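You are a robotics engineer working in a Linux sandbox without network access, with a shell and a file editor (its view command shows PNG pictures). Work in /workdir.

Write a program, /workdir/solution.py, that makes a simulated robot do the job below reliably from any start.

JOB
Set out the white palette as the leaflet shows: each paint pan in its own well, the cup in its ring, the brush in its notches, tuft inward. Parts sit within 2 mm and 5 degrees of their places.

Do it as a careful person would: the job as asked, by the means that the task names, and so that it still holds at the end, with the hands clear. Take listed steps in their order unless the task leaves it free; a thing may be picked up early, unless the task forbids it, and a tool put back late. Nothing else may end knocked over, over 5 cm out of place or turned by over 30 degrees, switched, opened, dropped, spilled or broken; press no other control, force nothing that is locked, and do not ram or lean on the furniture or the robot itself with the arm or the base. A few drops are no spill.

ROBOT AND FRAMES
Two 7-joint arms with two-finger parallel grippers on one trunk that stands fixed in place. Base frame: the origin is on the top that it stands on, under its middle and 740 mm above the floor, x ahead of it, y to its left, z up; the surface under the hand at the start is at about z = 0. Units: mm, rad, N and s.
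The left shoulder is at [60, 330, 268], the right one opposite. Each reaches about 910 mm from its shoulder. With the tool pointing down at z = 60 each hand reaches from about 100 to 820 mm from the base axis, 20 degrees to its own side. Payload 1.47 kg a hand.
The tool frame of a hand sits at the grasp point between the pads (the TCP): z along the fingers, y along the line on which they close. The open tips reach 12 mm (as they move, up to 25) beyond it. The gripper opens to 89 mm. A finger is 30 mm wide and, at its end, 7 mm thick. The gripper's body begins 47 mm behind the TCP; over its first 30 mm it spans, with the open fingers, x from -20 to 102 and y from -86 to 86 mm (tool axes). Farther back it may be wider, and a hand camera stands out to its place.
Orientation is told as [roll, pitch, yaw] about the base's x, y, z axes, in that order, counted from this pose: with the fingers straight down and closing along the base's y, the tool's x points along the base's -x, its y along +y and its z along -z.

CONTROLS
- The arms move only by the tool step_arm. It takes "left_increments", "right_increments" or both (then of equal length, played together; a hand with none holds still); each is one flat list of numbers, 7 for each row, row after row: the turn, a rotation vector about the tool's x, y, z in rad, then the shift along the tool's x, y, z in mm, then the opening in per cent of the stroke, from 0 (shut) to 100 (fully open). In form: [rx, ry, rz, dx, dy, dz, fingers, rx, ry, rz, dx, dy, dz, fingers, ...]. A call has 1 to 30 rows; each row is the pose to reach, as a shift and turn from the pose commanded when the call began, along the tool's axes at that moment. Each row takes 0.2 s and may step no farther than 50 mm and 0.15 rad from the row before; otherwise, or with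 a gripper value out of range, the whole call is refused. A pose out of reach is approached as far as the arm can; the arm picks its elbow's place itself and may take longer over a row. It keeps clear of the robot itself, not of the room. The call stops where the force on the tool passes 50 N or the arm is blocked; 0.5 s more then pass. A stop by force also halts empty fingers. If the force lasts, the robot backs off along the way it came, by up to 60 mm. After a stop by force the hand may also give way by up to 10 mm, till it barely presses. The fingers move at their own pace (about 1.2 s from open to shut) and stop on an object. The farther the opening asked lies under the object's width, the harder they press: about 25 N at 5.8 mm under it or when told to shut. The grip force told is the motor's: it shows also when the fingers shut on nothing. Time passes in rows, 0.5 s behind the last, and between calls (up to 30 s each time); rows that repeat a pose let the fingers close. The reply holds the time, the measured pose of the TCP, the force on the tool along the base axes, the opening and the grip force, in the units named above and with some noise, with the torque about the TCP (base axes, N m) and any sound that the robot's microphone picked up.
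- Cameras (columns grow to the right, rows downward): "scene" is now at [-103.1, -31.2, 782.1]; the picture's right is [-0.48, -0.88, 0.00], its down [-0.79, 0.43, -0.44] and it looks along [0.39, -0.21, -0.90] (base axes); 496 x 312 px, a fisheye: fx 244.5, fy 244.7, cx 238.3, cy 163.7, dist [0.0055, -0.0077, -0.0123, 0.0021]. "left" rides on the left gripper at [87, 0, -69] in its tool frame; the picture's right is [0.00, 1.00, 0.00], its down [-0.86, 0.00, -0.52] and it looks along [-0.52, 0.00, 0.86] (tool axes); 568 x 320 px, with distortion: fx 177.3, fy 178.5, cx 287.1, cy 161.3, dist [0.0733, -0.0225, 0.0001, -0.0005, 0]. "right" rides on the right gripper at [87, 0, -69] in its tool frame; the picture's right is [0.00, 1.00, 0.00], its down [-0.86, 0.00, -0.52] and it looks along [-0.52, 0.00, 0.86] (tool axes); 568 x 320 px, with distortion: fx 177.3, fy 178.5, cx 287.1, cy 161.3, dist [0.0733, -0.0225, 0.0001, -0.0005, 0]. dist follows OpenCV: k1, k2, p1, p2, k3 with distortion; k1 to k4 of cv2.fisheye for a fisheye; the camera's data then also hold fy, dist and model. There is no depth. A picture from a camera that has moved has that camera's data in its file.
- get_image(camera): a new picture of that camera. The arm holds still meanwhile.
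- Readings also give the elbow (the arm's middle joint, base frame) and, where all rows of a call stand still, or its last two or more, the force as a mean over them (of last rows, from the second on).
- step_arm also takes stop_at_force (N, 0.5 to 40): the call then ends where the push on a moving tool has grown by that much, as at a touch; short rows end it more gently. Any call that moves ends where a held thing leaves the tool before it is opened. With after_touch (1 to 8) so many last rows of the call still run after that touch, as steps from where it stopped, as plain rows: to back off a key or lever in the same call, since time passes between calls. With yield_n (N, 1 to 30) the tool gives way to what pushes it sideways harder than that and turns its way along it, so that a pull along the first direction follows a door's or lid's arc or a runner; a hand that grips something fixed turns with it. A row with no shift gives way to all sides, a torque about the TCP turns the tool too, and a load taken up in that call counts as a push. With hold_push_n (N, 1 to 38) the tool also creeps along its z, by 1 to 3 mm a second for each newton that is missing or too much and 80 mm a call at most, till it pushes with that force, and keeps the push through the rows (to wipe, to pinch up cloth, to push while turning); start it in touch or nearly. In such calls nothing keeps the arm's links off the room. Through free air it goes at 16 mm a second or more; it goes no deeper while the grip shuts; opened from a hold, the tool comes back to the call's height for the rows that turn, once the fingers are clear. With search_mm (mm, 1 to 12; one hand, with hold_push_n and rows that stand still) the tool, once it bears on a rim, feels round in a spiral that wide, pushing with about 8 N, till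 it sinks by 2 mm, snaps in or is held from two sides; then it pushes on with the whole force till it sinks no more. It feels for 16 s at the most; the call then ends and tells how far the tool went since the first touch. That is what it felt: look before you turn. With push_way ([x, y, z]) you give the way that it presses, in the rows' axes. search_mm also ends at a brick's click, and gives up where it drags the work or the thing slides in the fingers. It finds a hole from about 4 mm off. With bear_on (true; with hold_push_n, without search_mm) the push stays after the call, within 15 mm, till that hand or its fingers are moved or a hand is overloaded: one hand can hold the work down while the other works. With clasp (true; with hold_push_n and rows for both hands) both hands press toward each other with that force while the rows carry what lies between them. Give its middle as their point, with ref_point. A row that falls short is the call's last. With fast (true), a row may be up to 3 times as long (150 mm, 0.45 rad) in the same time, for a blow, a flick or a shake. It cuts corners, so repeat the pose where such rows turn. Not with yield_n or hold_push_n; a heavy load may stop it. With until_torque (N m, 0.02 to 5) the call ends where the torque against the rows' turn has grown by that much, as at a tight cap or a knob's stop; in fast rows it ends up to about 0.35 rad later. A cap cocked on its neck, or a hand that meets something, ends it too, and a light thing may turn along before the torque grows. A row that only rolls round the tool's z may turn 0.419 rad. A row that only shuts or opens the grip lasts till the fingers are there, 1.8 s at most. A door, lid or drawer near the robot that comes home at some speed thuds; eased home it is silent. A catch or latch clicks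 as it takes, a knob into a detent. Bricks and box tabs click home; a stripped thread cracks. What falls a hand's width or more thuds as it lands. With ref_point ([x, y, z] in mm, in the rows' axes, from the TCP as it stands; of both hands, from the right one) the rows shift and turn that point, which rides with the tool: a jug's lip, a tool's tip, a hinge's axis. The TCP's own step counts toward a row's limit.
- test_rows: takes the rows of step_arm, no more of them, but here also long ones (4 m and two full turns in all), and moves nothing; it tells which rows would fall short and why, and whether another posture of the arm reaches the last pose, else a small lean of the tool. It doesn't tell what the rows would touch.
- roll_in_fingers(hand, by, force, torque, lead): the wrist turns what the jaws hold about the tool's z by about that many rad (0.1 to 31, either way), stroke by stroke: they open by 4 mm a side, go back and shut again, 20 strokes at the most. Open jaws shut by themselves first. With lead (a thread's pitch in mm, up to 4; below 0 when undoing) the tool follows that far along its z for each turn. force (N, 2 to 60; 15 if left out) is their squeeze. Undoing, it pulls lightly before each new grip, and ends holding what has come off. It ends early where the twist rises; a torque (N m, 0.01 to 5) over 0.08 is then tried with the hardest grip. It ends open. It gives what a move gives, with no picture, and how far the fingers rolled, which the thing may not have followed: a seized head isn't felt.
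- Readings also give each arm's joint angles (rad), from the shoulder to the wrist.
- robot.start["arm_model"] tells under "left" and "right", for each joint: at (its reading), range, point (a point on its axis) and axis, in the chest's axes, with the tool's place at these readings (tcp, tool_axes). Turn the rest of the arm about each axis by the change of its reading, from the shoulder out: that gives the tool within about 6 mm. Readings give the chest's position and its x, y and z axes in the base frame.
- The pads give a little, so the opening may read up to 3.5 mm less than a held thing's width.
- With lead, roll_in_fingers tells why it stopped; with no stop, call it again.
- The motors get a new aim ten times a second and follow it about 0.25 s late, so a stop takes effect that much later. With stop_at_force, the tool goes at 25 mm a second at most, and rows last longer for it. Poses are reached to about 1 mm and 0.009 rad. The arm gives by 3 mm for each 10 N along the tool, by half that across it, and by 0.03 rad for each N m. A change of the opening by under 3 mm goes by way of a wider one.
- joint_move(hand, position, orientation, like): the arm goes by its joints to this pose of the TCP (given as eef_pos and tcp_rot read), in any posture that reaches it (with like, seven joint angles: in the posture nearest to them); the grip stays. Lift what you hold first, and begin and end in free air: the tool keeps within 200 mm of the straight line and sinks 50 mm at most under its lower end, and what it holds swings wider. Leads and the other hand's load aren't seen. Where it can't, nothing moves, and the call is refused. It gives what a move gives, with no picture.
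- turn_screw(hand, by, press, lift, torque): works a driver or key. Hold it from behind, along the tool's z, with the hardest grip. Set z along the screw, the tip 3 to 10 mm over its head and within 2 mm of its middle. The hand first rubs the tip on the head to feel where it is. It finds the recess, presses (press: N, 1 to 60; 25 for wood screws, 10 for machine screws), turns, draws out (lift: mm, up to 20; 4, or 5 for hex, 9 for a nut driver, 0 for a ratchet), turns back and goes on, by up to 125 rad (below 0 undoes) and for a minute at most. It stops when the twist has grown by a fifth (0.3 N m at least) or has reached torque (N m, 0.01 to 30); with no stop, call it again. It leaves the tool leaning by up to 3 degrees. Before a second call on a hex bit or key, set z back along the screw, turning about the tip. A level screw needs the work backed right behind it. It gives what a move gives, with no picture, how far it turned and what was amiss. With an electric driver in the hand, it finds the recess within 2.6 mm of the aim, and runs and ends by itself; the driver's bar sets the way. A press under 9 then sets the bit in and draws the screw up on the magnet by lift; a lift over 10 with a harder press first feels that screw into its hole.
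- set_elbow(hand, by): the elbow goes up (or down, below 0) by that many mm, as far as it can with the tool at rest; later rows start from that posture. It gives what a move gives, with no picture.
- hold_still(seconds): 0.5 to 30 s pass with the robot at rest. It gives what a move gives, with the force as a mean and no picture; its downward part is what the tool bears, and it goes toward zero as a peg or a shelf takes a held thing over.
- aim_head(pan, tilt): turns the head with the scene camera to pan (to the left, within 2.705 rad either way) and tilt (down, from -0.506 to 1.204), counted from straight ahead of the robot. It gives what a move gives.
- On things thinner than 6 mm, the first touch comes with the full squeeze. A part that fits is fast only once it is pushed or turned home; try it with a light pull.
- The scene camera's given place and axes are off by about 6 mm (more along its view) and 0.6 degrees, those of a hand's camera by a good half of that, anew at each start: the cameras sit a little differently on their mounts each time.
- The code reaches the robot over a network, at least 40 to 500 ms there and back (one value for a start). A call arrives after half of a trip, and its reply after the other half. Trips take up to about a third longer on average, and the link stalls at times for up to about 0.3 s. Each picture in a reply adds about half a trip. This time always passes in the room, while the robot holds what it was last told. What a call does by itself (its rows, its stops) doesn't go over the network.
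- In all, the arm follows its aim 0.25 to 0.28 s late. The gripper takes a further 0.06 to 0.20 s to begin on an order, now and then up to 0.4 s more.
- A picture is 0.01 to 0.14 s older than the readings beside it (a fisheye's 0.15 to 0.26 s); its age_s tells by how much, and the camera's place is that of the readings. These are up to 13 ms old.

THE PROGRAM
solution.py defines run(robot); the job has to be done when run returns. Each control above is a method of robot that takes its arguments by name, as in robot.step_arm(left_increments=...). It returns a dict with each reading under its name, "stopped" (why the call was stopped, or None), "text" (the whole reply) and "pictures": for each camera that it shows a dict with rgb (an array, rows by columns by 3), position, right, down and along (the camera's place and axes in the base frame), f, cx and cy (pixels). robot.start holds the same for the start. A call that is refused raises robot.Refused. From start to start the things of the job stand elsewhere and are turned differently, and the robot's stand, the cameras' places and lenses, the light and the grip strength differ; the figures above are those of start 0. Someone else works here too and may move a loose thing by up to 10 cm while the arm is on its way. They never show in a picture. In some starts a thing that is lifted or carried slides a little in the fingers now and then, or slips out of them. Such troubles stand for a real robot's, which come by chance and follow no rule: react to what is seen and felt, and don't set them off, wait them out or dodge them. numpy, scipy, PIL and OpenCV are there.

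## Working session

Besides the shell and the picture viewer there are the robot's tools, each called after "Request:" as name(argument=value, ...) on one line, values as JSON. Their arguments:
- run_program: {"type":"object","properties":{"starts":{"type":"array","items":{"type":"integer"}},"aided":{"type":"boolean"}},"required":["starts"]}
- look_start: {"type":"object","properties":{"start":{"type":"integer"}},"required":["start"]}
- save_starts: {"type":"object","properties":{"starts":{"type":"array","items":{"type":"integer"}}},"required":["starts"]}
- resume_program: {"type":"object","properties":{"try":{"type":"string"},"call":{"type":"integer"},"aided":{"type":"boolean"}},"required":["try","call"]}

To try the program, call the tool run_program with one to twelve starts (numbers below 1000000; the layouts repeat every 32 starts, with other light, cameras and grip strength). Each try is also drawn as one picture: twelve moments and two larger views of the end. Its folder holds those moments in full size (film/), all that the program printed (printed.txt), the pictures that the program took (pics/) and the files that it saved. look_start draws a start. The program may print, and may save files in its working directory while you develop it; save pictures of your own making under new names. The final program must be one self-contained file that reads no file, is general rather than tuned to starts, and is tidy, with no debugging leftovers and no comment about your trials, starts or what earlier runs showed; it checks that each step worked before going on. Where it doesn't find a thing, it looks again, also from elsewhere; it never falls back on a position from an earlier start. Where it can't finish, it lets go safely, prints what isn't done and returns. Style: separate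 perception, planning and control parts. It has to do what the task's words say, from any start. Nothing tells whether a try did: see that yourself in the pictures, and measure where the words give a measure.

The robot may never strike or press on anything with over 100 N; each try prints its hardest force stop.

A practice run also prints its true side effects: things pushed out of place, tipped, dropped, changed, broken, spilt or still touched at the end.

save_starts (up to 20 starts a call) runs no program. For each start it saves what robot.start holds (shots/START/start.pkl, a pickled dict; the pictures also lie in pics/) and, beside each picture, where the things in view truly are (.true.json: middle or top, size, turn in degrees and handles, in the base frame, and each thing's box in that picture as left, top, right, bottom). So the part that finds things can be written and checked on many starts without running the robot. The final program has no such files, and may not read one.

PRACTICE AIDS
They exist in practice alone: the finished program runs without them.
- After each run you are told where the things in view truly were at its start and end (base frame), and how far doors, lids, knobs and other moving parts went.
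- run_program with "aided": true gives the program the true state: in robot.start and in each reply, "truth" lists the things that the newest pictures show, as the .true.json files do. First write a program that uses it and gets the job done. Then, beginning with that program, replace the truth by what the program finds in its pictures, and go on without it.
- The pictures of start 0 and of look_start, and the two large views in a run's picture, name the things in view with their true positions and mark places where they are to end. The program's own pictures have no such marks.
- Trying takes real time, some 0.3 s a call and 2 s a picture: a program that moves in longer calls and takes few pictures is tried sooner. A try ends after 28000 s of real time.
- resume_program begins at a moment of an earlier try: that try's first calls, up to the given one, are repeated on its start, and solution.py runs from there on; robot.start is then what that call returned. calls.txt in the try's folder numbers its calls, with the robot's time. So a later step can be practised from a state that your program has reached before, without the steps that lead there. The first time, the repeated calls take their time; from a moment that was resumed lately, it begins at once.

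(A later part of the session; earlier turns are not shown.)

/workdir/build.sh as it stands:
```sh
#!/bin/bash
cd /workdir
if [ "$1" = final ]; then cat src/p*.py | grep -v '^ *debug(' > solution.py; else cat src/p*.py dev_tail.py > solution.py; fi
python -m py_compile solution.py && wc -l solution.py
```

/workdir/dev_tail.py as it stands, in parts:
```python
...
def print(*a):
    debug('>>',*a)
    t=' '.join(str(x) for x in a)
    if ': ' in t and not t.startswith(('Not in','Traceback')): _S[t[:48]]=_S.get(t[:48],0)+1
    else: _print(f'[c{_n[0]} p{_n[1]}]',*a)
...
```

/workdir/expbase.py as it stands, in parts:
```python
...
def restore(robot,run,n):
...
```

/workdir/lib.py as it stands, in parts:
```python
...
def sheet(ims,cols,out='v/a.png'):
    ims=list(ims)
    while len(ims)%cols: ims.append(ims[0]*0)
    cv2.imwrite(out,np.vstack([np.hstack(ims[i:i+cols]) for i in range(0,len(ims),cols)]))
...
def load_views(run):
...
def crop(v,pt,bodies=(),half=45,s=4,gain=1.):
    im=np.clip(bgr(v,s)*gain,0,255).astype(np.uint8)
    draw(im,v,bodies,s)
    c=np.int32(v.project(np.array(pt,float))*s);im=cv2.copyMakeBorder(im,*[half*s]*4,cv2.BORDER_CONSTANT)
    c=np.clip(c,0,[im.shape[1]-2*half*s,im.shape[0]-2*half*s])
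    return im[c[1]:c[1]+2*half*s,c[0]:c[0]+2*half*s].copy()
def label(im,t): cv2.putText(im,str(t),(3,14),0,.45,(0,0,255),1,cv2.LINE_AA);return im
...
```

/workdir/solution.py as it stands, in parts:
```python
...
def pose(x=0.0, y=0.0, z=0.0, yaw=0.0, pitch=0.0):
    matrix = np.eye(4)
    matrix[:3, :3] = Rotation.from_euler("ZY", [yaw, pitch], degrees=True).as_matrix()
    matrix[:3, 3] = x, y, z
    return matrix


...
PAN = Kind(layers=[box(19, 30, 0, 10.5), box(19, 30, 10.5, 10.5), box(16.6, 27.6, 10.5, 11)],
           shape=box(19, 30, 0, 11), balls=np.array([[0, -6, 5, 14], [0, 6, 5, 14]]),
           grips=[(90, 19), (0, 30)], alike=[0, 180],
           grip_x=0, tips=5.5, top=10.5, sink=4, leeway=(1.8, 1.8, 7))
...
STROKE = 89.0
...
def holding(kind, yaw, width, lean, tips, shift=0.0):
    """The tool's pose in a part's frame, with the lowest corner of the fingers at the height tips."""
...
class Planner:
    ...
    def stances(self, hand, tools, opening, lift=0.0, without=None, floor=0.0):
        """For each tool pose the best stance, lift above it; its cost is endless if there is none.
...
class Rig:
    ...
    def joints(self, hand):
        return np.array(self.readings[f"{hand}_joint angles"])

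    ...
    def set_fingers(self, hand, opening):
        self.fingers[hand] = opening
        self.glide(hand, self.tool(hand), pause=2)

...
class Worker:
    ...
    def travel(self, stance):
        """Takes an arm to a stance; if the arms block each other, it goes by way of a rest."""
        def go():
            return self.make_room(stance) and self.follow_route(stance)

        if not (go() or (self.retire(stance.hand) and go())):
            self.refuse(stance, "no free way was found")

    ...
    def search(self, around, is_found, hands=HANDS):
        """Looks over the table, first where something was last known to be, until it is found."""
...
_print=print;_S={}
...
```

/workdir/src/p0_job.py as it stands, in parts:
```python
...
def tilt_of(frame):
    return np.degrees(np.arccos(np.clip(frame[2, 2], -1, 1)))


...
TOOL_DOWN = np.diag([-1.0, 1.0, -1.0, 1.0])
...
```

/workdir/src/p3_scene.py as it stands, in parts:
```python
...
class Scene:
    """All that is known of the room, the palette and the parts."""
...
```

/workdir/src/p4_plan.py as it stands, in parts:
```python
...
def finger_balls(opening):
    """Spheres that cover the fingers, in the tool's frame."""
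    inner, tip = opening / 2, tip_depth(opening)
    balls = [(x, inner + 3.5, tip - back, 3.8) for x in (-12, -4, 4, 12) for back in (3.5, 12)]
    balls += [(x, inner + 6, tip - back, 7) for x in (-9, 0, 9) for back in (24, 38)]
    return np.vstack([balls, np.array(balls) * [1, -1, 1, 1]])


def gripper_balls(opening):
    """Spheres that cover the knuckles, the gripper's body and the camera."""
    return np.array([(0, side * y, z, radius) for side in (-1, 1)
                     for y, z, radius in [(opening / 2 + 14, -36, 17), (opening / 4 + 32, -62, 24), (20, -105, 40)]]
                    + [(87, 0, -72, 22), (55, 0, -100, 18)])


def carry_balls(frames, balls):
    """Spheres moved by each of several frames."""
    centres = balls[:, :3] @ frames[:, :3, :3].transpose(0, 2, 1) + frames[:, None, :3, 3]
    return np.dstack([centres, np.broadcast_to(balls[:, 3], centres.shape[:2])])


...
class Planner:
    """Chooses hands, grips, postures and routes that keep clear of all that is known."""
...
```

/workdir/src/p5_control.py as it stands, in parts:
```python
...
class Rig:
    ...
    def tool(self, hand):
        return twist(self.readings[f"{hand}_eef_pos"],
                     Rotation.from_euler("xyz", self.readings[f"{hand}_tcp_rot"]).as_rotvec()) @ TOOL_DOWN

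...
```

Request:
run_program(starts=[33,36,37,38,40,43,47,42], aided=true)

```text
start 33: the program ran to its end; ended at 1730 s after 819 calls; force stops 0; side effects: none; picture: runs/036_start33/film.png
truly, at the start (base frame, mm): watercolour palette middle [244.0, 27.0, 15.0], turned 179.0 degrees; yellow paint pan middle [140.0, 218.0, 6.0], turned -106.0 degrees; orange paint pan middle [259.0, 162.0, 6.0], turned 179.0 degrees; red paint pan middle [249.0, -226.0, 6.0], turned 147.0 degrees; pink paint pan middle [140.0, 286.0, 6.0], turned 168.0 degrees; purple paint pan middle [289.0, -127.0, 6.0], turned 9.0 degrees; blue paint pan middle [120.0, -203.0, 6.0], turned 121.0 degrees; teal paint pan middle [371.0, -266.0, 6.0], turned 135.0 degrees; green paint pan middle [193.0, -112.0, 6.0], turned -121.0 degrees; beige paint pan middle [257.0, 366.0, 6.0], turned 159.0 degrees; brown paint pan middle [240.0, 276.0, 6.0], turned -107.0 degrees; grey paint pan middle [363.0, 250.0, 6.0], turned -151.0 degrees; black paint pan middle [436.0, -188.0, 6.0], turned -129.0 degrees; small water cup middle [322.0, 382.0, 17.0], turned -94.0 degrees; watercolour brush middle [347.0, -149.0, 15.0], turned 0.0 degrees; palette leaflet middle [555.0, 69.0, 133.0], turned -79.0 degrees
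truly, at the end (base frame, mm): watercolour palette middle [244.0, 27.0, 15.0], turned 179.0 degrees; yellow paint pan middle [356.0, 25.0, 18.0], turned -1.0 degrees; orange paint pan middle [324.0, 26.0, 18.0], turned 179.0 degrees; red paint pan middle [290.0, 27.0, 18.0], turned 179.0 degrees; pink paint pan middle [121.0, 323.0, 6.0], turned -173.0 degrees; purple paint pan middle [224.0, 27.0, 18.0], turned -1.0 degrees; blue paint pan middle [191.0, 28.0, 18.0], turned -1.0 degrees; teal paint pan middle [357.0, 75.0, 18.0], turned -1.0 degrees; green paint pan middle [324.0, 75.0, 18.0], turned 179.0 degrees; beige paint pan middle [291.0, 76.0, 18.0], turned 179.0 degrees; brown paint pan middle [258.0, 76.0, 18.0], turned -1.0 degrees; grey paint pan middle [226.0, 77.0, 18.0], turned -1.0 degrees; black paint pan middle [193.0, 77.0, 18.0], turned 179.0 degrees; small water cup middle [142.0, 56.0, 33.0], turned -156.0 degrees; watercolour brush middle [286.0, -26.0, 28.0], turned 89.0 degrees; easel mast middle [360.0, -380.0, 6.0], turned 0.0 degrees
[c819 p193] Not in place: pink
pink: the grip is out of reach x4; pink: the fingers did not close on it x3; pink: the fingers met something x2; pink: it cannot be reached where it seems to be x4; purple: the fingers did not close on it; pink: it was not found x2
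[c819 p193] palette [245.   26.6] 179.2 cpu 341 clock 1729.4

start 36: the program ran to its end; ended at 953 s after 493 calls; force stops 0; side effects: none; picture: runs/036_start36/film.png
truly, at the start (base frame, mm): watercolour palette middle [286.0, -4.0, 15.0], turned -90.0 degrees; yellow paint pan middle [151.0, 287.0, 6.0], turned 13.0 degrees; orange paint pan middle [294.0, 170.0, 6.0], turned 68.0 degrees; red paint pan middle [420.0, 31.0, 6.0], turned 158.0 degrees; pink paint pan middle [308.0, 290.0, 6.0], turned 18.0 degrees; purple paint pan middle [300.0, -279.0, 6.0], turned -6.0 degrees; blue paint pan middle [502.0, -264.0, 6.0], turned -108.0 degrees; teal paint pan middle [109.0, -72.0, 6.0], turned 9.0 degrees; green paint pan middle [178.0, -170.0, 6.0], turned -96.0 degrees; beige paint pan middle [398.0, 199.0, 6.0], turned 125.0 degrees; brown paint pan middle [160.0, -105.0, 6.0], turned -145.0 degrees; grey paint pan middle [138.0, 29.0, 6.0], turned 47.0 degrees; black paint pan middle [232.0, -364.0, 6.0], turned -64.0 degrees; small water cup middle [69.0, 160.0, 17.0], turned 66.0 degrees; watercolour brush middle [383.0, -196.0, 15.0], turned 1.0 degrees; palette leaflet middle [554.0, 43.0, 133.0], turned -92.0 degrees
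truly, at the end (base frame, mm): watercolour palette middle [286.0, -4.0, 15.0], turned -90.0 degrees; yellow paint pan middle [286.0, 108.0, 18.0], turned 90.0 degrees; orange paint pan middle [286.0, 75.0, 18.0], turned 90.0 degrees; red paint pan middle [286.0, 42.0, 18.0], turned -90.0 degrees; pink paint pan middle [286.0, 9.0, 18.0], turned -90.0 degrees; purple paint pan middle [285.0, -23.0, 18.0], turned -90.0 degrees; blue paint pan middle [286.0, -57.0, 18.0], turned -90.0 degrees; teal paint pan middle [236.0, 108.0, 18.0], turned 90.0 degrees; green paint pan middle [235.0, 76.0, 18.0], turned 90.0 degrees; beige paint pan middle [236.0, 42.0, 18.0], turned 90.0 degrees; brown paint pan middle [235.0, 10.0, 18.0], turned -90.0 degrees; grey paint pan middle [236.0, -24.0, 18.0], turned 90.0 degrees; black paint pan middle [236.0, -56.0, 18.0], turned -90.0 degrees; small water cup middle [258.0, -108.0, 33.0], turned 118.0 degrees; watercolour brush middle [338.0, 39.0, 28.0], turned 180.0 degrees; brush rest middle [384.0, -211.0, 9.0], turned -89.0 degrees
[c493 p88] The palette is set out.
yellow: the grip is out of reach x3; yellow: it is not where it was; teal: it left the fingers
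[c493 p88] palette [286.3  -4. ] -90.2 cpu 166 clock 952.7

start 37: the program ran to its end; ended at 824 s after 445 calls; force stops 0; side effects: none; picture: runs/036_start37/film.png
truly, at the start (base frame, mm): watercolour palette middle [183.0, 91.0, 15.0], turned 84.0 degrees; yellow paint pan middle [370.0, 371.0, 6.0], turned 110.0 degrees; red paint pan middle [147.0, -265.0, 6.0], turned -23.0 degrees; pink paint pan middle [358.0, 495.0, 6.0], turned -11.0 degrees; purple paint pan middle [300.0, -291.0, 6.0], turned 162.0 degrees; blue paint pan middle [116.0, -90.0, 6.0], turned 158.0 degrees; teal paint pan middle [410.0, -135.0, 6.0], turned 98.0 degrees; green paint pan middle [174.0, -115.0, 6.0], turned -86.0 degrees; beige paint pan middle [331.0, 270.0, 6.0], turned -78.0 degrees; brown paint pan middle [348.0, 157.0, 6.0], turned -93.0 degrees; grey paint pan middle [332.0, 43.0, 6.0], turned 16.0 degrees; black paint pan middle [401.0, -257.0, 6.0], turned -101.0 degrees; small water cup middle [38.0, 205.0, 17.0], turned 21.0 degrees; watercolour brush middle [343.0, -81.0, 15.0], turned -12.0 degrees; palette leaflet middle [567.0, 148.0, 133.0], turned -87.0 degrees; brush rest middle [339.0, -95.0, 9.0], turned -102.0 degrees
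truly, at the end (base frame, mm): watercolour palette middle [183.0, 91.0, 15.0], turned 84.0 degrees; yellow paint pan middle [170.0, -20.0, 18.0], turned 84.0 degrees; orange paint pan middle [174.0, 12.0, 18.0], turned 83.0 degrees; red paint pan middle [178.0, 45.0, 18.0], turned -96.0 degrees; pink paint pan middle [181.0, 78.0, 18.0], turned 84.0 degrees; purple paint pan middle [184.0, 112.0, 18.0], turned 84.0 degrees; blue paint pan middle [189.0, 143.0, 18.0], turned -96.0 degrees; teal paint pan middle [220.0, -25.0, 18.0], turned -96.0 degrees; green paint pan middle [223.0, 7.0, 18.0], turned 84.0 degrees; beige paint pan middle [227.0, 40.0, 18.0], turned -96.0 degrees; brown paint pan middle [231.0, 72.0, 18.0], turned -96.0 degrees; grey paint pan middle [234.0, 105.0, 18.0], turned 84.0 degrees; black paint pan middle [238.0, 138.0, 18.0], turned -96.0 degrees; small water cup middle [220.0, 190.0, 33.0], turned 105.0 degrees; watercolour brush middle [127.0, 54.0, 28.0], turned -6.0 degrees; easel mast middle [360.0, -380.0, 6.0], turned 0.0 degrees
[c445 p79] The palette is set out.
pink: the fingers did not close on it; teal: it left the fingers
[c445 p79] palette [182.8  90. ] 84.1 cpu 145 clock 823.4

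start 38: the program ran to its end; ended at 732 s after 418 calls; force stops 0; side effects: none; picture: runs/036_start38/film.png
truly, at the start (base frame, mm): watercolour palette middle [276.0, 105.0, 15.0], turned 91.0 degrees; yellow paint pan middle [332.0, 485.0, 6.0], turned 57.0 degrees; orange paint pan middle [304.0, -76.0, 6.0], turned 116.0 degrees; red paint pan middle [263.0, -162.0, 6.0], turned 85.0 degrees; pink paint pan middle [152.0, 21.0, 6.0], turned 139.0 degrees; purple paint pan middle [433.0, -274.0, 6.0], turned -177.0 degrees; blue paint pan middle [357.0, -335.0, 6.0], turned -31.0 degrees; teal paint pan middle [213.0, -325.0, 6.0], turned -40.0 degrees; green paint pan middle [245.0, -85.0, 6.0], turned -77.0 degrees; beige paint pan middle [288.0, 396.0, 6.0], turned -3.0 degrees; brown paint pan middle [467.0, 370.0, 6.0], turned 95.0 degrees; grey paint pan middle [264.0, 339.0, 6.0], turned -118.0 degrees; black paint pan middle [188.0, -214.0, 6.0], turned -110.0 degrees; small water cup middle [222.0, 453.0, 17.0], turned 99.0 degrees; watercolour brush middle [366.0, -175.0, 15.0], turned 14.0 degrees; brush rest middle [369.0, -189.0, 9.0], turned -76.0 degrees
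truly, at the end (base frame, mm): watercolour palette middle [276.0, 105.0, 15.0], turned 91.0 degrees; yellow paint pan middle [279.0, -7.0, 18.0], turned 91.0 degrees; orange paint pan middle [279.0, 27.0, 18.0], turned -89.0 degrees; red paint pan middle [277.0, 60.0, 18.0], turned 91.0 degrees; pink paint pan middle [276.0, 93.0, 18.0], turned 91.0 degrees; purple paint pan middle [275.0, 125.0, 18.0], turned -89.0 degrees; blue paint pan middle [275.0, 159.0, 18.0], turned 91.0 degrees; teal paint pan middle [329.0, -5.0, 18.0], turned -89.0 degrees; green paint pan middle [328.0, 28.0, 18.0], turned 91.0 degrees; beige paint pan middle [327.0, 61.0, 18.0], turned -89.0 degrees; brown paint pan middle [327.0, 94.0, 18.0], turned -89.0 degrees; grey paint pan middle [325.0, 127.0, 18.0], turned 92.0 degrees; black paint pan middle [325.0, 160.0, 18.0], turned -89.0 degrees; small water cup middle [300.0, 209.0, 33.0], turned -50.0 degrees; watercolour brush middle [225.0, 62.0, 28.0], turned 1.0 degrees; easel mast middle [360.0, -380.0, 6.0], turned 0.0 degrees
[c418 p77] The palette is set out.
yellow: the fingers did not close on it
[c418 p77] palette [275.8 106.3] 91.2 cpu 135 clock 732.2

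start 40: the program ran to its end; ended at 784 s after 409 calls; force stops 0; side effects: none; picture: runs/036_start40/film.png
truly, at the start (base frame, mm): watercolour palette middle [237.0, 487.0, 15.0], turned -177.0 degrees; yellow paint pan middle [48.0, 664.0, 6.0], turned 70.0 degrees; orange paint pan middle [417.0, 474.0, 6.0], turned 173.0 degrees; red paint pan middle [273.0, 210.0, 6.0], turned 154.0 degrees; pink paint pan middle [123.0, 654.0, 6.0], turned -67.0 degrees; purple paint pan middle [319.0, 264.0, 6.0], turned -20.0 degrees; blue paint pan middle [179.0, 224.0, 6.0], turned -80.0 degrees; teal paint pan middle [228.0, 354.0, 6.0], turned -158.0 degrees; green paint pan middle [181.0, 314.0, 6.0], turned -95.0 degrees; beige paint pan middle [33.0, 770.0, 6.0], turned 5.0 degrees; brown paint pan middle [200.0, 815.0, 6.0], turned -165.0 degrees; grey paint pan middle [389.0, 639.0, 6.0], turned 35.0 degrees; black paint pan middle [228.0, 153.0, 6.0], turned -123.0 degrees; small water cup middle [346.0, 782.0, 17.0], turned -145.0 degrees; watercolour brush middle [391.0, 288.0, 15.0], turned -9.0 degrees; easel mast middle [360.0, 20.0, 6.0], turned 0.0 degrees
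truly, at the end (base frame, mm): watercolour palette middle [237.0, 487.0, 15.0], turned -177.0 degrees; yellow paint pan middle [348.0, 494.0, 18.0], turned 3.0 degrees; orange paint pan middle [316.0, 492.0, 18.0], turned 3.0 degrees; red paint pan middle [282.0, 490.0, 18.0], turned -177.0 degrees; pink paint pan middle [250.0, 488.0, 18.0], turned 3.0 degrees; purple paint pan middle [216.0, 487.0, 18.0], turned 3.0 degrees; blue paint pan middle [184.0, 484.0, 18.0], turned 3.0 degrees; teal paint pan middle [346.0, 543.0, 18.0], turned 3.0 degrees; green paint pan middle [312.0, 541.0, 18.0], turned 3.0 degrees; beige paint pan middle [280.0, 540.0, 18.0], turned 3.0 degrees; brown paint pan middle [247.0, 537.0, 18.0], turned -177.0 degrees; grey paint pan middle [214.0, 536.0, 18.0], turned -177.0 degrees; black paint pan middle [181.0, 534.0, 18.0], turned -177.0 degrees; small water cup middle [132.0, 508.0, 33.0], turned 128.0 degrees; watercolour brush middle [282.0, 438.0, 28.0], turned 93.0 degrees; easel leaflet middle [549.0, -350.0, 133.0], turned -90.0 degrees
[c409 p77] The palette is set out.
yellow: it is no longer there
[c409 p77] palette [237.1 488.2] -177.0 cpu 151 clock 784.2

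start 43: the program ran to its end; ended at 654 s after 363 calls; force stops 0; side effects: none; picture: runs/036_start43/film.png
truly, at the start (base frame, mm): watercolour palette middle [325.0, 483.0, 15.0], turned 93.0 degrees; yellow paint pan middle [155.0, 781.0, 6.0], turned 89.0 degrees; orange paint pan middle [104.0, 580.0, 6.0], turned -18.0 degrees; red paint pan middle [144.0, 142.0, 6.0], turned -27.0 degrees; pink paint pan middle [224.0, 787.0, 6.0], turned -174.0 degrees; purple paint pan middle [198.0, 356.0, 6.0], turned 10.0 degrees; blue paint pan middle [295.0, 244.0, 6.0], turned -91.0 degrees; teal paint pan middle [174.0, 525.0, 6.0], turned -27.0 degrees; green paint pan middle [123.0, 416.0, 6.0], turned -106.0 degrees; beige paint pan middle [165.0, 596.0, 6.0], turned -173.0 degrees; brown paint pan middle [122.0, 649.0, 6.0], turned 135.0 degrees; grey paint pan middle [411.0, 731.0, 6.0], turned -87.0 degrees; black paint pan middle [179.0, 217.0, 6.0], turned -104.0 degrees; small water cup middle [370.0, 675.0, 17.0], turned -136.0 degrees; watercolour brush middle [376.0, 192.0, 15.0], turned -3.0 degrees; easel mast middle [360.0, 20.0, 6.0], turned 0.0 degrees
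truly, at the end (base frame, mm): watercolour palette middle [325.0, 483.0, 15.0], turned 93.0 degrees; yellow paint pan middle [331.0, 371.0, 18.0], turned -87.0 degrees; orange paint pan middle [329.0, 405.0, 18.0], turned -87.0 degrees; red paint pan middle [327.0, 437.0, 18.0], turned -87.0 degrees; pink paint pan middle [326.0, 470.0, 18.0], turned 93.0 degrees; purple paint pan middle [324.0, 503.0, 18.0], turned 93.0 degrees; blue paint pan middle [323.0, 536.0, 18.0], turned 93.0 degrees; teal paint pan middle [380.0, 374.0, 18.0], turned -87.0 degrees; green paint pan middle [379.0, 406.0, 18.0], turned 93.0 degrees; beige paint pan middle [377.0, 439.0, 18.0], turned 93.0 degrees; brown paint pan middle [376.0, 472.0, 18.0], turned 93.0 degrees; grey paint pan middle [374.0, 505.0, 18.0], turned -87.0 degrees; black paint pan middle [372.0, 538.0, 18.0], turned -87.0 degrees; small water cup middle [348.0, 587.0, 33.0], turned -164.0 degrees; watercolour brush middle [275.0, 438.0, 28.0], turned 3.0 degrees; easel leaflet middle [549.0, -350.0, 133.0], turned -90.0 degrees
[c363 p69] The palette is set out.

[c363 p69] palette [325.7 483.4] 92.6 cpu 111 clock 654.3

start 47: the program ran to its end; ended at 811 s after 384 calls; force stops 0; side effects: none; picture: runs/036_start47/film.png
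truly, at the start (base frame, mm): watercolour palette middle [294.0, 25.0, 15.0], turned -89.0 degrees; yellow paint pan middle [123.0, 51.0, 6.0], turned -126.0 degrees; orange paint pan middle [383.0, 376.0, 6.0], turned -26.0 degrees; red paint pan middle [112.0, -159.0, 6.0], turned 159.0 degrees; pink paint pan middle [283.0, 242.0, 6.0], turned 172.0 degrees; purple paint pan middle [357.0, -170.0, 6.0], turned -92.0 degrees; blue paint pan middle [110.0, -70.0, 6.0], turned 138.0 degrees; teal paint pan middle [176.0, 2.0, 6.0], turned 176.0 degrees; green paint pan middle [307.0, -160.0, 6.0], turned -106.0 degrees; beige paint pan middle [125.0, 204.0, 6.0], turned 39.0 degrees; brown paint pan middle [157.0, 301.0, 6.0], turned -28.0 degrees; grey paint pan middle [141.0, 119.0, 6.0], turned 27.0 degrees; black paint pan middle [262.0, -206.0, 6.0], turned -110.0 degrees; small water cup middle [502.0, 285.0, 17.0], turned -76.0 degrees; watercolour brush middle [414.0, -264.0, 15.0], turned 1.0 degrees; palette leaflet middle [551.0, 13.0, 133.0], turned -93.0 degrees
truly, at the end (base frame, mm): watercolour palette middle [294.0, 25.0, 15.0], turned -89.0 degrees; yellow paint pan middle [291.0, 138.0, 18.0], turned 91.0 degrees; orange paint pan middle [292.0, 105.0, 18.0], turned -89.0 degrees; red paint pan middle [293.0, 71.0, 18.0], turned 91.0 degrees; pink paint pan middle [294.0, 38.0, 18.0], turned 91.0 degrees; purple paint pan middle [294.0, 6.0, 18.0], turned -89.0 degrees; blue paint pan middle [295.0, -28.0, 18.0], turned 91.0 degrees; teal paint pan middle [241.0, 136.0, 18.0], turned -89.0 degrees; green paint pan middle [242.0, 104.0, 18.0], turned -89.0 degrees; beige paint pan middle [243.0, 71.0, 18.0], turned 91.0 degrees; brown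 paint pan middle [243.0, 37.0, 18.0], turned -89.0 degrees; grey paint pan middle [244.0, 5.0, 18.0], turned 91.0 degrees; black paint pan middle [245.0, -28.0, 18.0], turned -89.0 degrees; small water cup middle [269.0, -77.0, 33.0], turned 105.0 degrees; watercolour brush middle [344.0, 68.0, 28.0], turned -179.0 degrees; brush rest middle [413.0, -279.0, 9.0], turned -89.0 degrees
[c384 p74] The palette is set out.

[c384 p74] palette [293.4  26. ] -88.7 cpu 128 clock 810.7

start 42: the program ran to its end; ended at 1011 s after 541 calls; force stops 0; side effects: none; picture: runs/036_start42/film.png
truly, at the start (base frame, mm): watercolour palette middle [254.0, 55.0, 15.0], turned -91.0 degrees; yellow paint pan middle [197.0, 234.0, 6.0], turned -83.0 degrees; orange paint pan middle [207.0, 290.0, 6.0], turned 37.0 degrees; red paint pan middle [227.0, -121.0, 6.0], turned 73.0 degrees; pink paint pan middle [100.0, 30.0, 6.0], turned -67.0 degrees; purple paint pan middle [212.0, -238.0, 6.0], turned -70.0 degrees; blue paint pan middle [38.0, -138.0, 6.0], turned 3.0 degrees; teal paint pan middle [292.0, -383.0, 6.0], turned 57.0 degrees; green paint pan middle [95.0, -52.0, 6.0], turned -111.0 degrees; beige paint pan middle [90.0, 189.0, 6.0], turned -119.0 degrees; brown paint pan middle [54.0, 120.0, 6.0], turned 29.0 degrees; black paint pan middle [236.0, -338.0, 6.0], turned -113.0 degrees; small water cup middle [310.0, 259.0, 17.0], turned 151.0 degrees; watercolour brush middle [312.0, -212.0, 15.0], turned 15.0 degrees; palette leaflet middle [480.0, 55.0, 133.0], turned -86.0 degrees; easel mast middle [310.0, -430.0, 6.0], turned 0.0 degrees
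truly, at the end (base frame, mm): watercolour palette middle [254.0, 55.0, 15.0], turned -91.0 degrees; yellow paint pan middle [257.0, 167.0, 18.0], turned 89.0 degrees; orange paint pan middle [256.0, 134.0, 18.0], turned 89.0 degrees; red paint pan middle [254.0, 102.0, 18.0], turned -91.0 degrees; pink paint pan middle [254.0, 69.0, 18.0], turned -91.0 degrees; purple paint pan middle [254.0, 35.0, 18.0], turned -92.0 degrees; blue paint pan middle [252.0, 3.0, 18.0], turned 89.0 degrees; teal paint pan middle [207.0, 168.0, 18.0], turned -92.0 degrees; green paint pan middle [206.0, 135.0, 18.0], turned 89.0 degrees; beige paint pan middle [205.0, 102.0, 18.0], turned -91.0 degrees; brown paint pan middle [204.0, 69.0, 18.0], turned 89.0 degrees; grey paint pan middle [203.0, 37.0, 18.0], turned 89.0 degrees; black paint pan middle [202.0, 4.0, 18.0], turned -92.0 degrees; small water cup middle [225.0, -48.0, 33.0], turned 31.0 degrees; watercolour brush middle [306.0, 97.0, 28.0], turned 179.0 degrees; easel mast middle [310.0, -430.0, 6.0], turned 0.0 degrees
[c541 p82] The palette is set out.

[c541 p82] palette [254.6  56.6] -91.4 cpu 142 clock 1011.3
```

```bash
cd /workdir; python rep.py 036_start33 | grep -v "| [-0-9.,>]* [a-z]*([-0-9.,]*)$" | cut -c1-230 | head -70; for r in 036_start37 036_start38; do c=$(grep "did not close" runs/$r/debug.txt | head -1 | sed 's/\[c\([0-9]*\).*/\1/'); grep -B1 "did not close" runs/$r/debug.txt | cut -c1-200; for k in 3 2 1 0; do grep "^\[c$((c-k)) " runs/$r/moves.txt | sed 's/ q\[.*dq[0-9.]*//' | cut -c1-260; done; done
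```

```text
== 036_start33
c55 p22 survey ['left', 'right'] [245.1  26.7] 179.27850838834894   14 []
c55 p22 yellow [140, 218, 0] r w19 l12 | -0.2,0.4,2.9>-0.7,0.4,-0.1 FIT(0.2,,0.3,,0.)
c76 p25 orange [260, 162, 0] r w30 l0 | -0.3,0.5,0.1 FIT(-0.1,,-0.3,,0.)
c94 p28 red [250, -226, 0] l w30 l0 | 0.,-0.2,2.7>-0.2,0.1,-0.1 FIT(0.,,,-0.5,,0.)
c117 p31 pink [140, 286, 0] r w30 l62
c126 p32 TEST right hand would fall short: row 1, 2, 3 (row 1: the arm would meet the robot's body; short by 5.0 mm and 0.0 rad; another po
c126 p32 >> pink: the grip is out of reach
c126 p32 pink [141, 286, 0] r w30 l70
c132 p33 TEST right hand would fall short: row 1, 2, 3 (row 1: the arm would meet the robot's body; short by 16.0 mm and 0.0 rad; no clear 
c132 p33 >> pink: the grip is out of reach
c132 p33 pink [140, 286, 0] l w30 l62
c142 p34 TEST left hand would fall short: row 1, 2, 3 (row 1: the arm would meet the robot's body; short by 17.0 mm and 0.0 rad; another po
c142 p34 >> pink: the grip is out of reach
c142 p34 pink [140, 285, 0] r w34 l55
c151 p35 TEST right hand would fall short: row 1, 2, 3 (row 1: the arm would meet the robot's body; short by 18.0 mm and 0.0 rad; another p
c151 p35 >> pink: the grip is out of reach
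c151 p35 pink [141, 286, 0] r w35 l55
c161 p36 >> pink: the fingers did not close on it
c166 p37 pink [134, 301, 0] l w35 l70
c178 p38 >> pink: the fingers did not close on it
c185 p39 pink [129, 310, 0] l w34 l70
c195 p40 STOP step_arm left [155.8, 300.3, 35.0] stopped in row 3 (left hand): the force on the tool changed by as much as was asked; the c
c195 p40 >> pink: the fingers met something
c196 p40 pink [129, 309, 0] r w34 l70
c208 p41 STOP step_arm right [152.6, 302.0, 34.9] stopped in row 3 (right hand): the force on the tool changed by as much as was asked; the
c208 p41 >> pink: the fingers met something
c209 p41 >> pink: it cannot be reached where it seems to be
c215 p42 >> pink: it cannot be reached where it seems to be
c215 p42 purple [289, -127, 0] l w30 l0
c226 p43 >> purple: the fingers did not close on it
c237 p47 toppled 0.5410092 0 [328.8 -83.1   0. ] False
c240 p48 purple [302, -76, 0] l w19 l0 | -0.7,0.2,3.3>-0.1,-0.3,0.1 FIT(0.,,,-0.2,,0.)
c260 p51 blue [121, -203, 0] l w19 l12 | 0.2,-0.5,3.3>0.3,-0.8,-0.2 FIT(-0.2,,-0.2,,0.)
c282 p54 teal [370, -266, 0] l w30 l0 | 0.1,0.1,0. FIT(0.2,,0.3,,0.)
c304 p57 green [193, -112, 0] l w30 l0 | -0.3,0.1,-0. FIT(-0.,,,0.6,,0.)
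c322 p60 beige [257, 366, 0] l w30 l12 | 0.2,-0.3,0. FIT(-0.1,,0.6,,0.)
c341 p63 brown [240, 277, 0] r w30 l0 | 0.3,0.6,3.2>-0.4,-0.2,0.2 FIT(0.1,,0.5,,0.)
c367 p66 grey [363, 250, 0] r w30 l0 | 0.3,-0.4,2.7>0.2,-0.3,-0. FIT(-1.,,-0.,,0.)
c390 p69 black [436, -190, 0] r w30 l0 | 0.1,0.1,-0. FIT(-0.3,,0.5,,0.)
c409 p72 cup [323, 382, 0] l w40 l0 | -0.2,0.7,1.3>-0.1,1.2,-0.2 FIT(-0.2,,-1.6,,0.)
c432 p75 brush [348, -149, 15] l w9 l0 | 0.1,-0.5,0.3
c448 p77 slide -0.08066339088725674
c449 p77 slide -0.08066339088725674 bru(0.8,,-0.2,,0.3) yel(0.,,,0.,,,-0.4) ora(-0.3,,-0.4,,-0.1) red(0.3,,-0.3,,-0.3) pur(0.1,,-0.5,,0.5) blu(-0.,,,0.,,,-0.5) tea(-0.,,,0.3,,-0.5) gre(-0.2,,0.3,,-0.8) bei(0.4,,0.3,,-0.3) bro(0.5,
c476 p87 pink [129, 310, 0] r w34 l70
c486 p88 >> pink: the fingers did not close on it
c557 p108 toppled 0.60888964 1 [ 460.7 -556.7    0. ] False
c565 p111 toppled 0.6757682 0 [340.8  49.6  15. ] False
c574 p114 toppled 0.6105694 0 [343.9  -5.   15. ] False
c581 p117 toppled 0.623517 0 [211.4  54.8  15. ] False
c591 p120 toppled 0.5941693 1 [242.3  -3.5  15. ] False
c601 p123 toppled 0.59094757 0 [174.5  86.1  15. ] False
c611 p126 toppled 0.55442196 0 [165.4   8.2  15. ] False
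c611 p126 >> pink: it was not found yel(0.,,,0.1,,-0.3) ora(-0.4,,-0.1,,-0.3) red(0.3,,-0.4,,-0.6) pur(0.2,,-0.2,,0.3) blu(0.3,,-0.,,,-0.2) tea(-0.1,,0.4,,-0.4) gre(-0.1,,0.4,,-0.3) bei(0.2,,0.3,,-0.8) bro(0.5,,0.5,,-0.5) gre(-0.1
c658 p142 >> pink: it cannot be reached where it seems to be
c685 p151 >> pink: it cannot be reached where it seems to be
c745 p169 toppled 0.6505087 1 [ 461.6 -557.     0. ] False
c753 p172 toppled 0.6540853 0 [335.9  46.1  15. ] False
c762 p175 toppled 0.6245149 1 [345.9  -3.1  15. ] False
c769 p178 toppled 0.6059775 0 [211.6  54.6  15. ] False
c779 p181 toppled 0.55832547 1 [224.4  -7.4  15. ] False
c789 p184 toppled 0.57196015 0 [130.3  94.1  15. ] False
c799 p187 toppled 0.57346207 0 [165.7   7.9  15. ] False
c799 p187 >> pink: it was not found yel(-0.,,,0.1,,-0.2) ora(-0.3,,-0.4,,-0.) red(0.4,,-0.5,,-0.3) pur(0.2,,-0.2,,0.1) blu(0.,,,-0.1,,-0.7) tea(-0.,,,0.3,,-0.6) gre(-0.2,,0.4,,-0.7) bei(0.2,,0.3,,-0.4) bro(0.5,,0.5,,-0.7) gre(-0.4
c819 p193 >> Not in place: pink
c819 p193 >> palette [245.   26.6] 179.2 cpu 341 clock 1729.4
[c125 p31] TAKE pink [358.2 493.1   0. ] 170 left w 30 lean 0 cost 0.2 0.8 things 11
[c135 p32] >> pink: the fingers did not close on it
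[c132 p32] t267.6 step_arm left [357.9, 494.3, 42.8] w43.9 F[-0.9, 0.1, -0.6]  
[c133 p32] t269.3 step_arm left [358.4, 495.4, 29.9] w43.9 F[-0.4, -0.4, 0.7]  
[c134 p32] t271.2 step_arm left [358.2, 495.0, 29.9] w0.0 F[-0.2, 1.0, -0.6]  
[c135 p32] t273.3 step_arm left [358.2, 494.9, 29.8] w44.0 F[0.0, 0.5, -0.1]  
[c51 p22] TAKE yellow [331.7 484.8   0. ] 57 left w 19 lean 0 cost 0.2 0.2 things 14
[c61 p23] >> yellow: the fingers did not close on it
[c58 p23] t132.4 step_arm left [333.1, 484.4, 43.2] w32.7 F[0.6, -0.5, 0.4]  
[c59 p23] t134.0 step_arm left [333.5, 484.2, 31.0] w32.7 F[-0.2, 0.0, 0.1]  
[c60 p23] t135.8 step_arm left [333.4, 484.2, 31.0] w0.2 F[-0.3, 0.0, -0.5]  
[c61 p23] t137.6 step_arm left [333.4, 484.3, 31.0] w32.9 F[0.6, 0.7, 0.1]  
```

```bash
cd /workdir && grep -h "TEST" runs/036_start33/debug.txt runs/036_start36/debug.txt | cut -c1-330; cat > t57.py <<'E'
from lib import *
for run,ns in [('036_start33',(31,32,33,34,35,37,39,40,87)),('036_start36',(22,23,24,25,26))]:
  L=load_views(run);d=pickle.load(open(f'shots/{int(run.split("start")[1])%32}/start.pkl','rb'));P=Planner(d,Scene())
  for n in ns:
    l=L[n];v=l['v'];op=l['last'][l['cam']+'_gripper_width'];b=P.arms['left'].base
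    fb=carry_balls(v.tool[None],finger_balls(op))[0];gb=carry_balls(v.tool[None],gripper_balls(op))[0]
    r=lambda B:(norm(B[:,:2]-b[:2],axis=1)-B[:,3])
    print(run,n,l['cam'],'tcp',v.tool[:3,3].round(),'op',op,'lean',round(tilt_of(v.tool@TOOL_DOWN)),'tcp r',norm(v.tool[:2,3]-b[:2]).round(),'finger',r(fb).min().round(1),'z',fb[r(fb).argmin(),2].round(),'body',r(gb).min().round())
print(b)
L=load_views('036_start33')
sheet([label(crop(L[n]['v'],[130,300,5],[],half=60,s=3),n) for n in (31,35,36,39,87,88)],3)
E
python t57.py; grep -n "TAKE yellow" runs/036_start36/debug.txt | cut -c1-120
```

```text
[c126 p32] TEST right hand would fall short: row 1, 2, 3 (row 1: the arm would meet the robot's body; short by 5.0 mm and 0.0 rad; another posture of the arm reaches the last pose)
[c132 p33] TEST right hand would fall short: row 1, 2, 3 (row 1: the arm would meet the robot's body; short by 16.0 mm and 0.0 rad; no clear posture reaches the last pose from here; it does with the tool turned by [0.105, 0.175, -0.175] rad about the base axes)
[c142 p34] TEST left hand would fall short: row 1, 2, 3 (row 1: the arm would meet the robot's body; short by 17.0 mm and 0.0 rad; another posture of the arm reaches the last pose)
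[c151 p35] TEST right hand would fall short: row 1, 2, 3 (row 1: the arm would meet the robot's body; short by 18.0 mm and 0.0 rad; another posture of the arm reaches the last pose)
[c60 p23] TEST right hand would fall short: row 1, 2, 3 (row 1: the arm would meet the robot's body; short by 18.0 mm and 0.0 rad; another posture of the arm reaches the last pose)
[c66 p24] TEST right hand would fall short: row 3 (row 3: the arm would meet the robot's body; short by 17.0 mm and 0.0 rad; another posture of the arm reaches the last pose)
[c72 p25] TEST right hand would fall short: row 1, 2, 3 (row 1: the arm would meet the robot's body; short by 3.0 mm and 0.0 rad; another posture of the arm reaches the last pose)
036_start33 31 right tcp [164. 279.  82.] op 44.1 lean 62 tcp r 116.0 finger 85.7 z 83.0 body 116.0
036_start33 32 right tcp [163. 280.  79.] op 44.1 lean 70 tcp r 115.0 finger 84.8 z 83.0 body 129.0
036_start33 33 left tcp [164. 280.  83.] op 44.3 lean 62 tcp r 115.0 finger 84.8 z 84.0 body 116.0
036_start33 34 right tcp [155. 278.  84.] op 48.3 lean 55 tcp r 108.0 finger 85.3 z 82.0 body 96.0
036_start33 35 right tcp [154. 273.  83.] op 48.3 lean 54 tcp r 110.0 finger 81.2 z 82.0 body 96.0
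036_start33 37 left tcp [158. 285.  78.] op 49.1 lean 70 tcp r 108.0 finger 80.2 z 83.0 body 123.0
036_start33 39 left tcp [155. 299.  80.] op 76.3 lean 70 tcp r 100.0 finger 86.5 z 87.0 body 116.0
036_start33 40 right tcp [154. 301.  79.] op 75.3 lean 70 tcp r 98.0 finger 85.7 z 86.0 body 114.0
036_start33 87 right tcp [152. 302.  80.] op 75.7 lean 70 tcp r 97.0 finger 84.3 z 87.0 body 113.0
036_start36 22 right tcp [159. 266.  84.] op 33.4 lean 55 tcp r 118.0 finger 82.5 z 82.0 body 102.0
036_start36 23 right tcp [160. 277.  83.] op 45.3 lean 62 tcp r 113.0 finger 80.9 z 84.0 body 114.0
036_start36 24 right tcp [162. 270.  84.] op 39.8 lean 55 tcp r 118.0 finger 82.3 z 82.0 body 105.0
036_start36 25 left tcp [161. 278.  82.] op 44.9 lean 62 tcp r 114.0 finger 80.8 z 83.0 body 113.0
036_start36 26 left tcp [307. 409.  82.] op 18.7 lean 62 tcp r 259.0 finger 236.0 z 90.0 body 219.0
[ 59.97 330.02   0.  ]
2:[c54 p22] TAKE yellow [152.5 286.2   0. ] -167 right w 19.0 lean 55 cost 8.9 0.7 things 14
5:[c60 p23] TAKE yellow [151.  287.7   0. ] -166 right w 31.0 lean 62 cost 9.1 0.8 things 14
8:[c66 p24] TAKE yellow [151.3 287.7   0. ] -167 right w 26.0 lean 55 cost 10.2 0.5 things 14
11:[c72 p25] TAKE yellow [151.3 287.9   0. ] -167 left w 31.0 lean 62 cost 9.7 1.1 things 14
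12:[c92 p27] TAKE yellow [301.2 419.1   0. ] -180 left w 19 lean 0 cost 0.7 0.2 things 14
14:[c97 p28] TAKE yellow [297.5 425.    0. ] -151 left w 19 lean 0 cost 0.8 0.2 things 14
```

View /workdir/v/a.png

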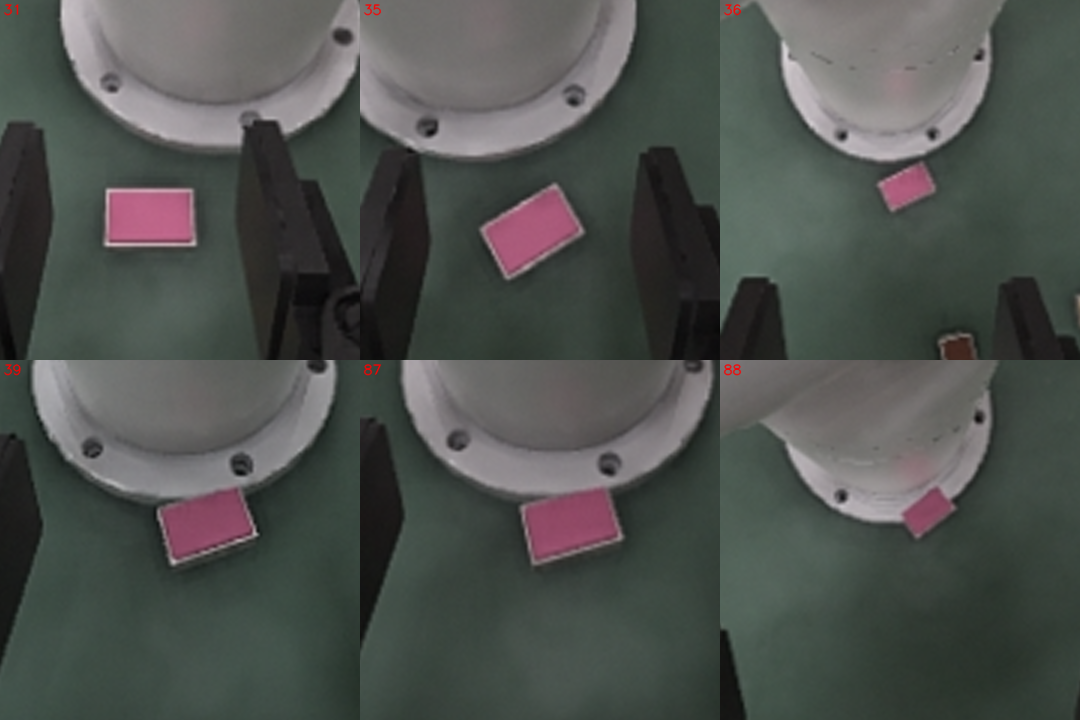

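```bash
cd /workdir && grep -E "^\[c(12[0-9]|13[0-2]|14[0-2]|15[0-9]) " runs/036_start33/moves.txt | grep joint_move | sed 's/ F\[.*\] q/ q/' | cut -c1-150 | tail -14; grep -l "TAKE" runs/*start1/debug.txt runs/*start4/debug.txt; grep -h "TAKE pink" runs/*_start1/debug.txt | cut -c1-110 | tail -5; grep -h "TAKE yellow" runs/*_start4/debug.txt | cut -c1-110| tail -4; grep -h "TEST" runs/0[23]*/debug.txt | grep -v "other arm" | cut -c1-150 | wc -l
```

```text
[c120 p31] t255.8 joint_move left [360.2, 329.7, 370.3] w36.1 q[0.002, -0.586, -0.002, 2.161, 0.002, 1.567, 0.002] dq0.00  
[c121 p31] t259.1 joint_move right [405.0, -7.8, 285.9] w44.1 q[0.513, 0.164, -0.01, 1.719, 0.489, 1.56, -1.131] dq0.01  
[c122 p31] t261.5 joint_move right [197.2, 264.4, 112.7] w44.1 q[0.965, 0.906, 0.063, 1.288, 0.937, 1.518, -2.257] dq0.06  
[c123 p31] t262.5 joint_move right [197.9, 264.2, 82.3] w44.1 q[0.962, 0.963, 0.072, 1.274, 0.934, 1.489, -2.288] dq0.07  
[c129 p32] t273.1 joint_move right [198.0, 264.9, 80.4] w44.1 q[0.983, 1.052, -0.012, 1.192, 1.073, 1.628, -2.332] dq0.01  
[c154 p35] t328.4 joint_move right [188.7, 252.5, 84.2] w48.3 q[1.091, 0.572, 0.003, 1.894, 1.332, 0.953, -2.309] dq0.00  
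runs/008_start1/debug.txt
runs/011_start1/debug.txt
runs/013_start1/debug.txt
runs/011_start4/debug.txt
runs/013_start4/debug.txt
[c374 p71] TAKE pink [140.5 285.8   0. ] 168 right w 30 lean 25 cost 7.5 0.8 things 4
[c376 p71] TAKE pink [140.5 285.8   0. ] 168 left w 19 lean 45 cost 9.1 1.6 things 4
[c381 p71] TAKE pink [140.5 285.8   0. ] 168 right w 30 lean 55 cost 5.1 0.9 things 4
[c132 p34] TAKE pink [140.5 284.7   0. ] 167 right w 33.89533664561995 lean 55 cost 9.6 3.2 things 13
[c155 p36] TAKE pink [419.6 380.1   0. ] 45 left w 30 lean 0 cost 0.3 0.6 things 13
[c527 p99] TAKE yellow [150.1 287.3   0. ] 13 right w 19 lean 35 cost 6.8 1.4 things 3
[c52 p22] TAKE yellow [150.  286.9   0. ] -166 right w 31.45448267190433 lean 55 cost 10.3 0.5 things 14
[c69 p24] TAKE yellow [299.7 421.6   0. ] 180 left w 19 lean 0 cost 0.7 0.2 things 14
[c77 p25] TAKE yellow [298.8 425.5   0. ] -166 left w 19 lean 0 cost 0.7 0.2 things 14
14
```

```bash
cd /workdir && cat > exp10.py <<'E'
import re
def scan(w,hand,frames,op):
    rig=w.rig;T=rig.tool(hand);rows=[]
    for f in frames:
        c=inv(T)@f;rows+=[*Rotation.from_matrix(c[:3,:3]).as_rotvec(),*c[:3,3],100*op/STROKE]
    return rig.robot.r.test_rows(**{hand+'_increments':[float(x) for x in rows]})['text']
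def run(robot):
    w=restore(robot,'036_start33',30);rig=w.rig;P=w.planner;base=P.arms['left'].base;out=[]
    for hand in ('left','right'):
      rig.set_fingers(hand,44)
      for az,lean,off in [(-29,15,0),(-29,30,0),(-29,45,0),(-29,62,0),(-29,62,17),(-29,62,-22),(-29,45,17),(20,45,0),(-70,45,0)]:
        at=lambda r,h: pose(*base,az)@pose(r,0,0,off)@holding(PAN,0,30,lean,h)
        st=P.stances(hand,np.array([at(150,80)]),44)[0]
        if st.cost==np.inf: _print(hand,az,lean,off,'no stance');continue
        try: w.travel(st)
        except Setback as e: _print(hand,az,lean,off,e);continue
        line=[]
        for h in (5,20,40,60,90):
            fr=[at(150,h)]+[at(r,h) for r in range(130,49,-4)]
            t=scan(w,hand,fr,44);m=re.search(r'row (\d+): ([^;]*); short by ([\d.]+)',t)
            out.append((hand,az,lean,off,h,t,rig.joints(hand),fr))
            if not m: line.append('ok');continue
            k=int(m[1]);r=(150 if k==1 else 130-4*(k-2))+float(m[3]);T=at(r,h)[None]
            f=lambda B:(norm(B[:,:2]-base[:2],axis=1)-B[:,3]).min()
            line.append(f"{r:.0f}/f{f(carry_balls(T,finger_balls(44))[0]):.0f}/b{f(carry_balls(T,gripper_balls(44))[0]):.0f}{'' if 'body' in m[2] else m[2][-12:]}")
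        _print(hand[0],az,lean,off,' '.join(line))
    pickle.dump(out,open('scan.pkl','wb'))
E
./build.sh && cat expbase.py exp10.py >> solution.py
```

```text
2377 solution.py
```

Request:
resume_program(try="036_start33", call=118, aided=true)

```text
start 33: the program ran to its end; ended at 365 s after 106 calls; force stops 0; side effects: none; picture: runs/037_start33/film.png
truly, at the start (base frame, mm): watercolour palette middle [244.0, 27.0, 15.0], turned 179.0 degrees; yellow paint pan middle [140.0, 218.0, 6.0], turned -106.0 degrees; orange paint pan middle [259.0, 162.0, 6.0], turned 179.0 degrees; red paint pan middle [249.0, -226.0, 6.0], turned 147.0 degrees; pink paint pan middle [140.0, 286.0, 6.0], turned 168.0 degrees; purple paint pan middle [289.0, -127.0, 6.0], turned 9.0 degrees; blue paint pan middle [120.0, -203.0, 6.0], turned 121.0 degrees; teal paint pan middle [371.0, -266.0, 6.0], turned 135.0 degrees; green paint pan middle [193.0, -112.0, 6.0], turned -121.0 degrees; beige paint pan middle [257.0, 366.0, 6.0], turned 159.0 degrees; brown paint pan middle [240.0, 276.0, 6.0], turned -107.0 degrees; grey paint pan middle [363.0, 250.0, 6.0], turned -151.0 degrees; black paint pan middle [436.0, -188.0, 6.0], turned -129.0 degrees; small water cup middle [322.0, 382.0, 17.0], turned -94.0 degrees; watercolour brush middle [347.0, -149.0, 15.0], turned 0.0 degrees; palette leaflet middle [555.0, 69.0, 133.0], turned -79.0 degrees
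truly, at the end (base frame, mm): watercolour palette middle [244.0, 27.0, 15.0], turned 179.0 degrees; orange paint pan middle [324.0, 26.0, 18.0], turned 179.0 degrees; red paint pan middle [290.0, 27.0, 18.0], turned 179.0 degrees; pink paint pan middle [140.0, 286.0, 6.0], turned 168.0 degrees; purple paint pan middle [289.0, -127.0, 6.0], turned 9.0 degrees; blue paint pan middle [120.0, -203.0, 6.0], turned 121.0 degrees; teal paint pan middle [371.0, -266.0, 6.0], turned 135.0 degrees; green paint pan middle [193.0, -112.0, 6.0], turned -121.0 degrees; beige paint pan middle [257.0, 366.0, 6.0], turned 159.0 degrees; brown paint pan middle [240.0, 276.0, 6.0], turned -107.0 degrees; grey paint pan middle [363.0, 250.0, 6.0], turned -151.0 degrees; black paint pan middle [436.0, -188.0, 6.0], turned -129.0 degrees; small water cup middle [322.0, 382.0, 17.0], turned -94.0 degrees; watercolour brush middle [347.0, -149.0, 15.0], turned 0.0 degrees; brush rest middle [347.0, -163.0, 9.0], turned -90.0 degrees; palette leaflet middle [555.0, 69.0, 133.0], turned -79.0 degrees
l -29 15 0 225/f205/b136 210/f190/b121 190/f170/b101 170/f150/b81 159/f140/b70
l -29 30 0 119/f100/b60 119/f100/b60 117/f98/b58 117/f98/b58 118/f99/b59
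left -29 45 0 no stance
l -29 62 0 92/f82/b107 94/f84/b109 95/f85/b110 95/f85/b110 83/f74/b98
l -29 62 17 99/f81/b112 102/f84/b115 102/f84/b115 102/f84/b115 97/f79/b111
l -29 62 -22 98/f78/b111 100/f80/b113 100/f80/b113 100/f80/b113 87/f68/b100
l -29 45 17 102/f78/b77 109/f85/b84 109/f85/b84 109/f85/b84 96/f72/b71
left 20 45 0 no stance
left -70 45 0 no stance
r -29 15 0 206/f186/b117he other arm 165/f145/b76 149/f130/b60 150/f131/b61he other arm 147/f128/b58he other arm
r -29 30 0 120/f101/b61 119/f100/b60 117/f98/b58he other arm 117/f98/b58he other arm 127/f108/b68he other arm
r -29 45 0 95/f79/b69 101/f85/b75 100/f84/b74 100/f84/b74 88/f73/b62he other arm
r -29 62 0 94/f84/b109 95/f85/b110 95/f85/b110 95/f85/b110 83/f74/b98
r -29 62 17 99/f81/b112 102/f84/b115 102/f84/b115 102/f84/b115 90/f73/b104
r -29 62 -22 98/f78/b111 100/f80/b113 100/f80/b113 100/f80/b113 87/f68/b100
r -29 45 17 102/f78/b77 110/f86/b85 110/f86/b85 110/f86/b85 97/f73/b72
right 20 45 0 no stance
r -70 45 0 87/f72/b61 93/f77/b67 93/f77/b67 93/f77/b67 82/f67/b56
```

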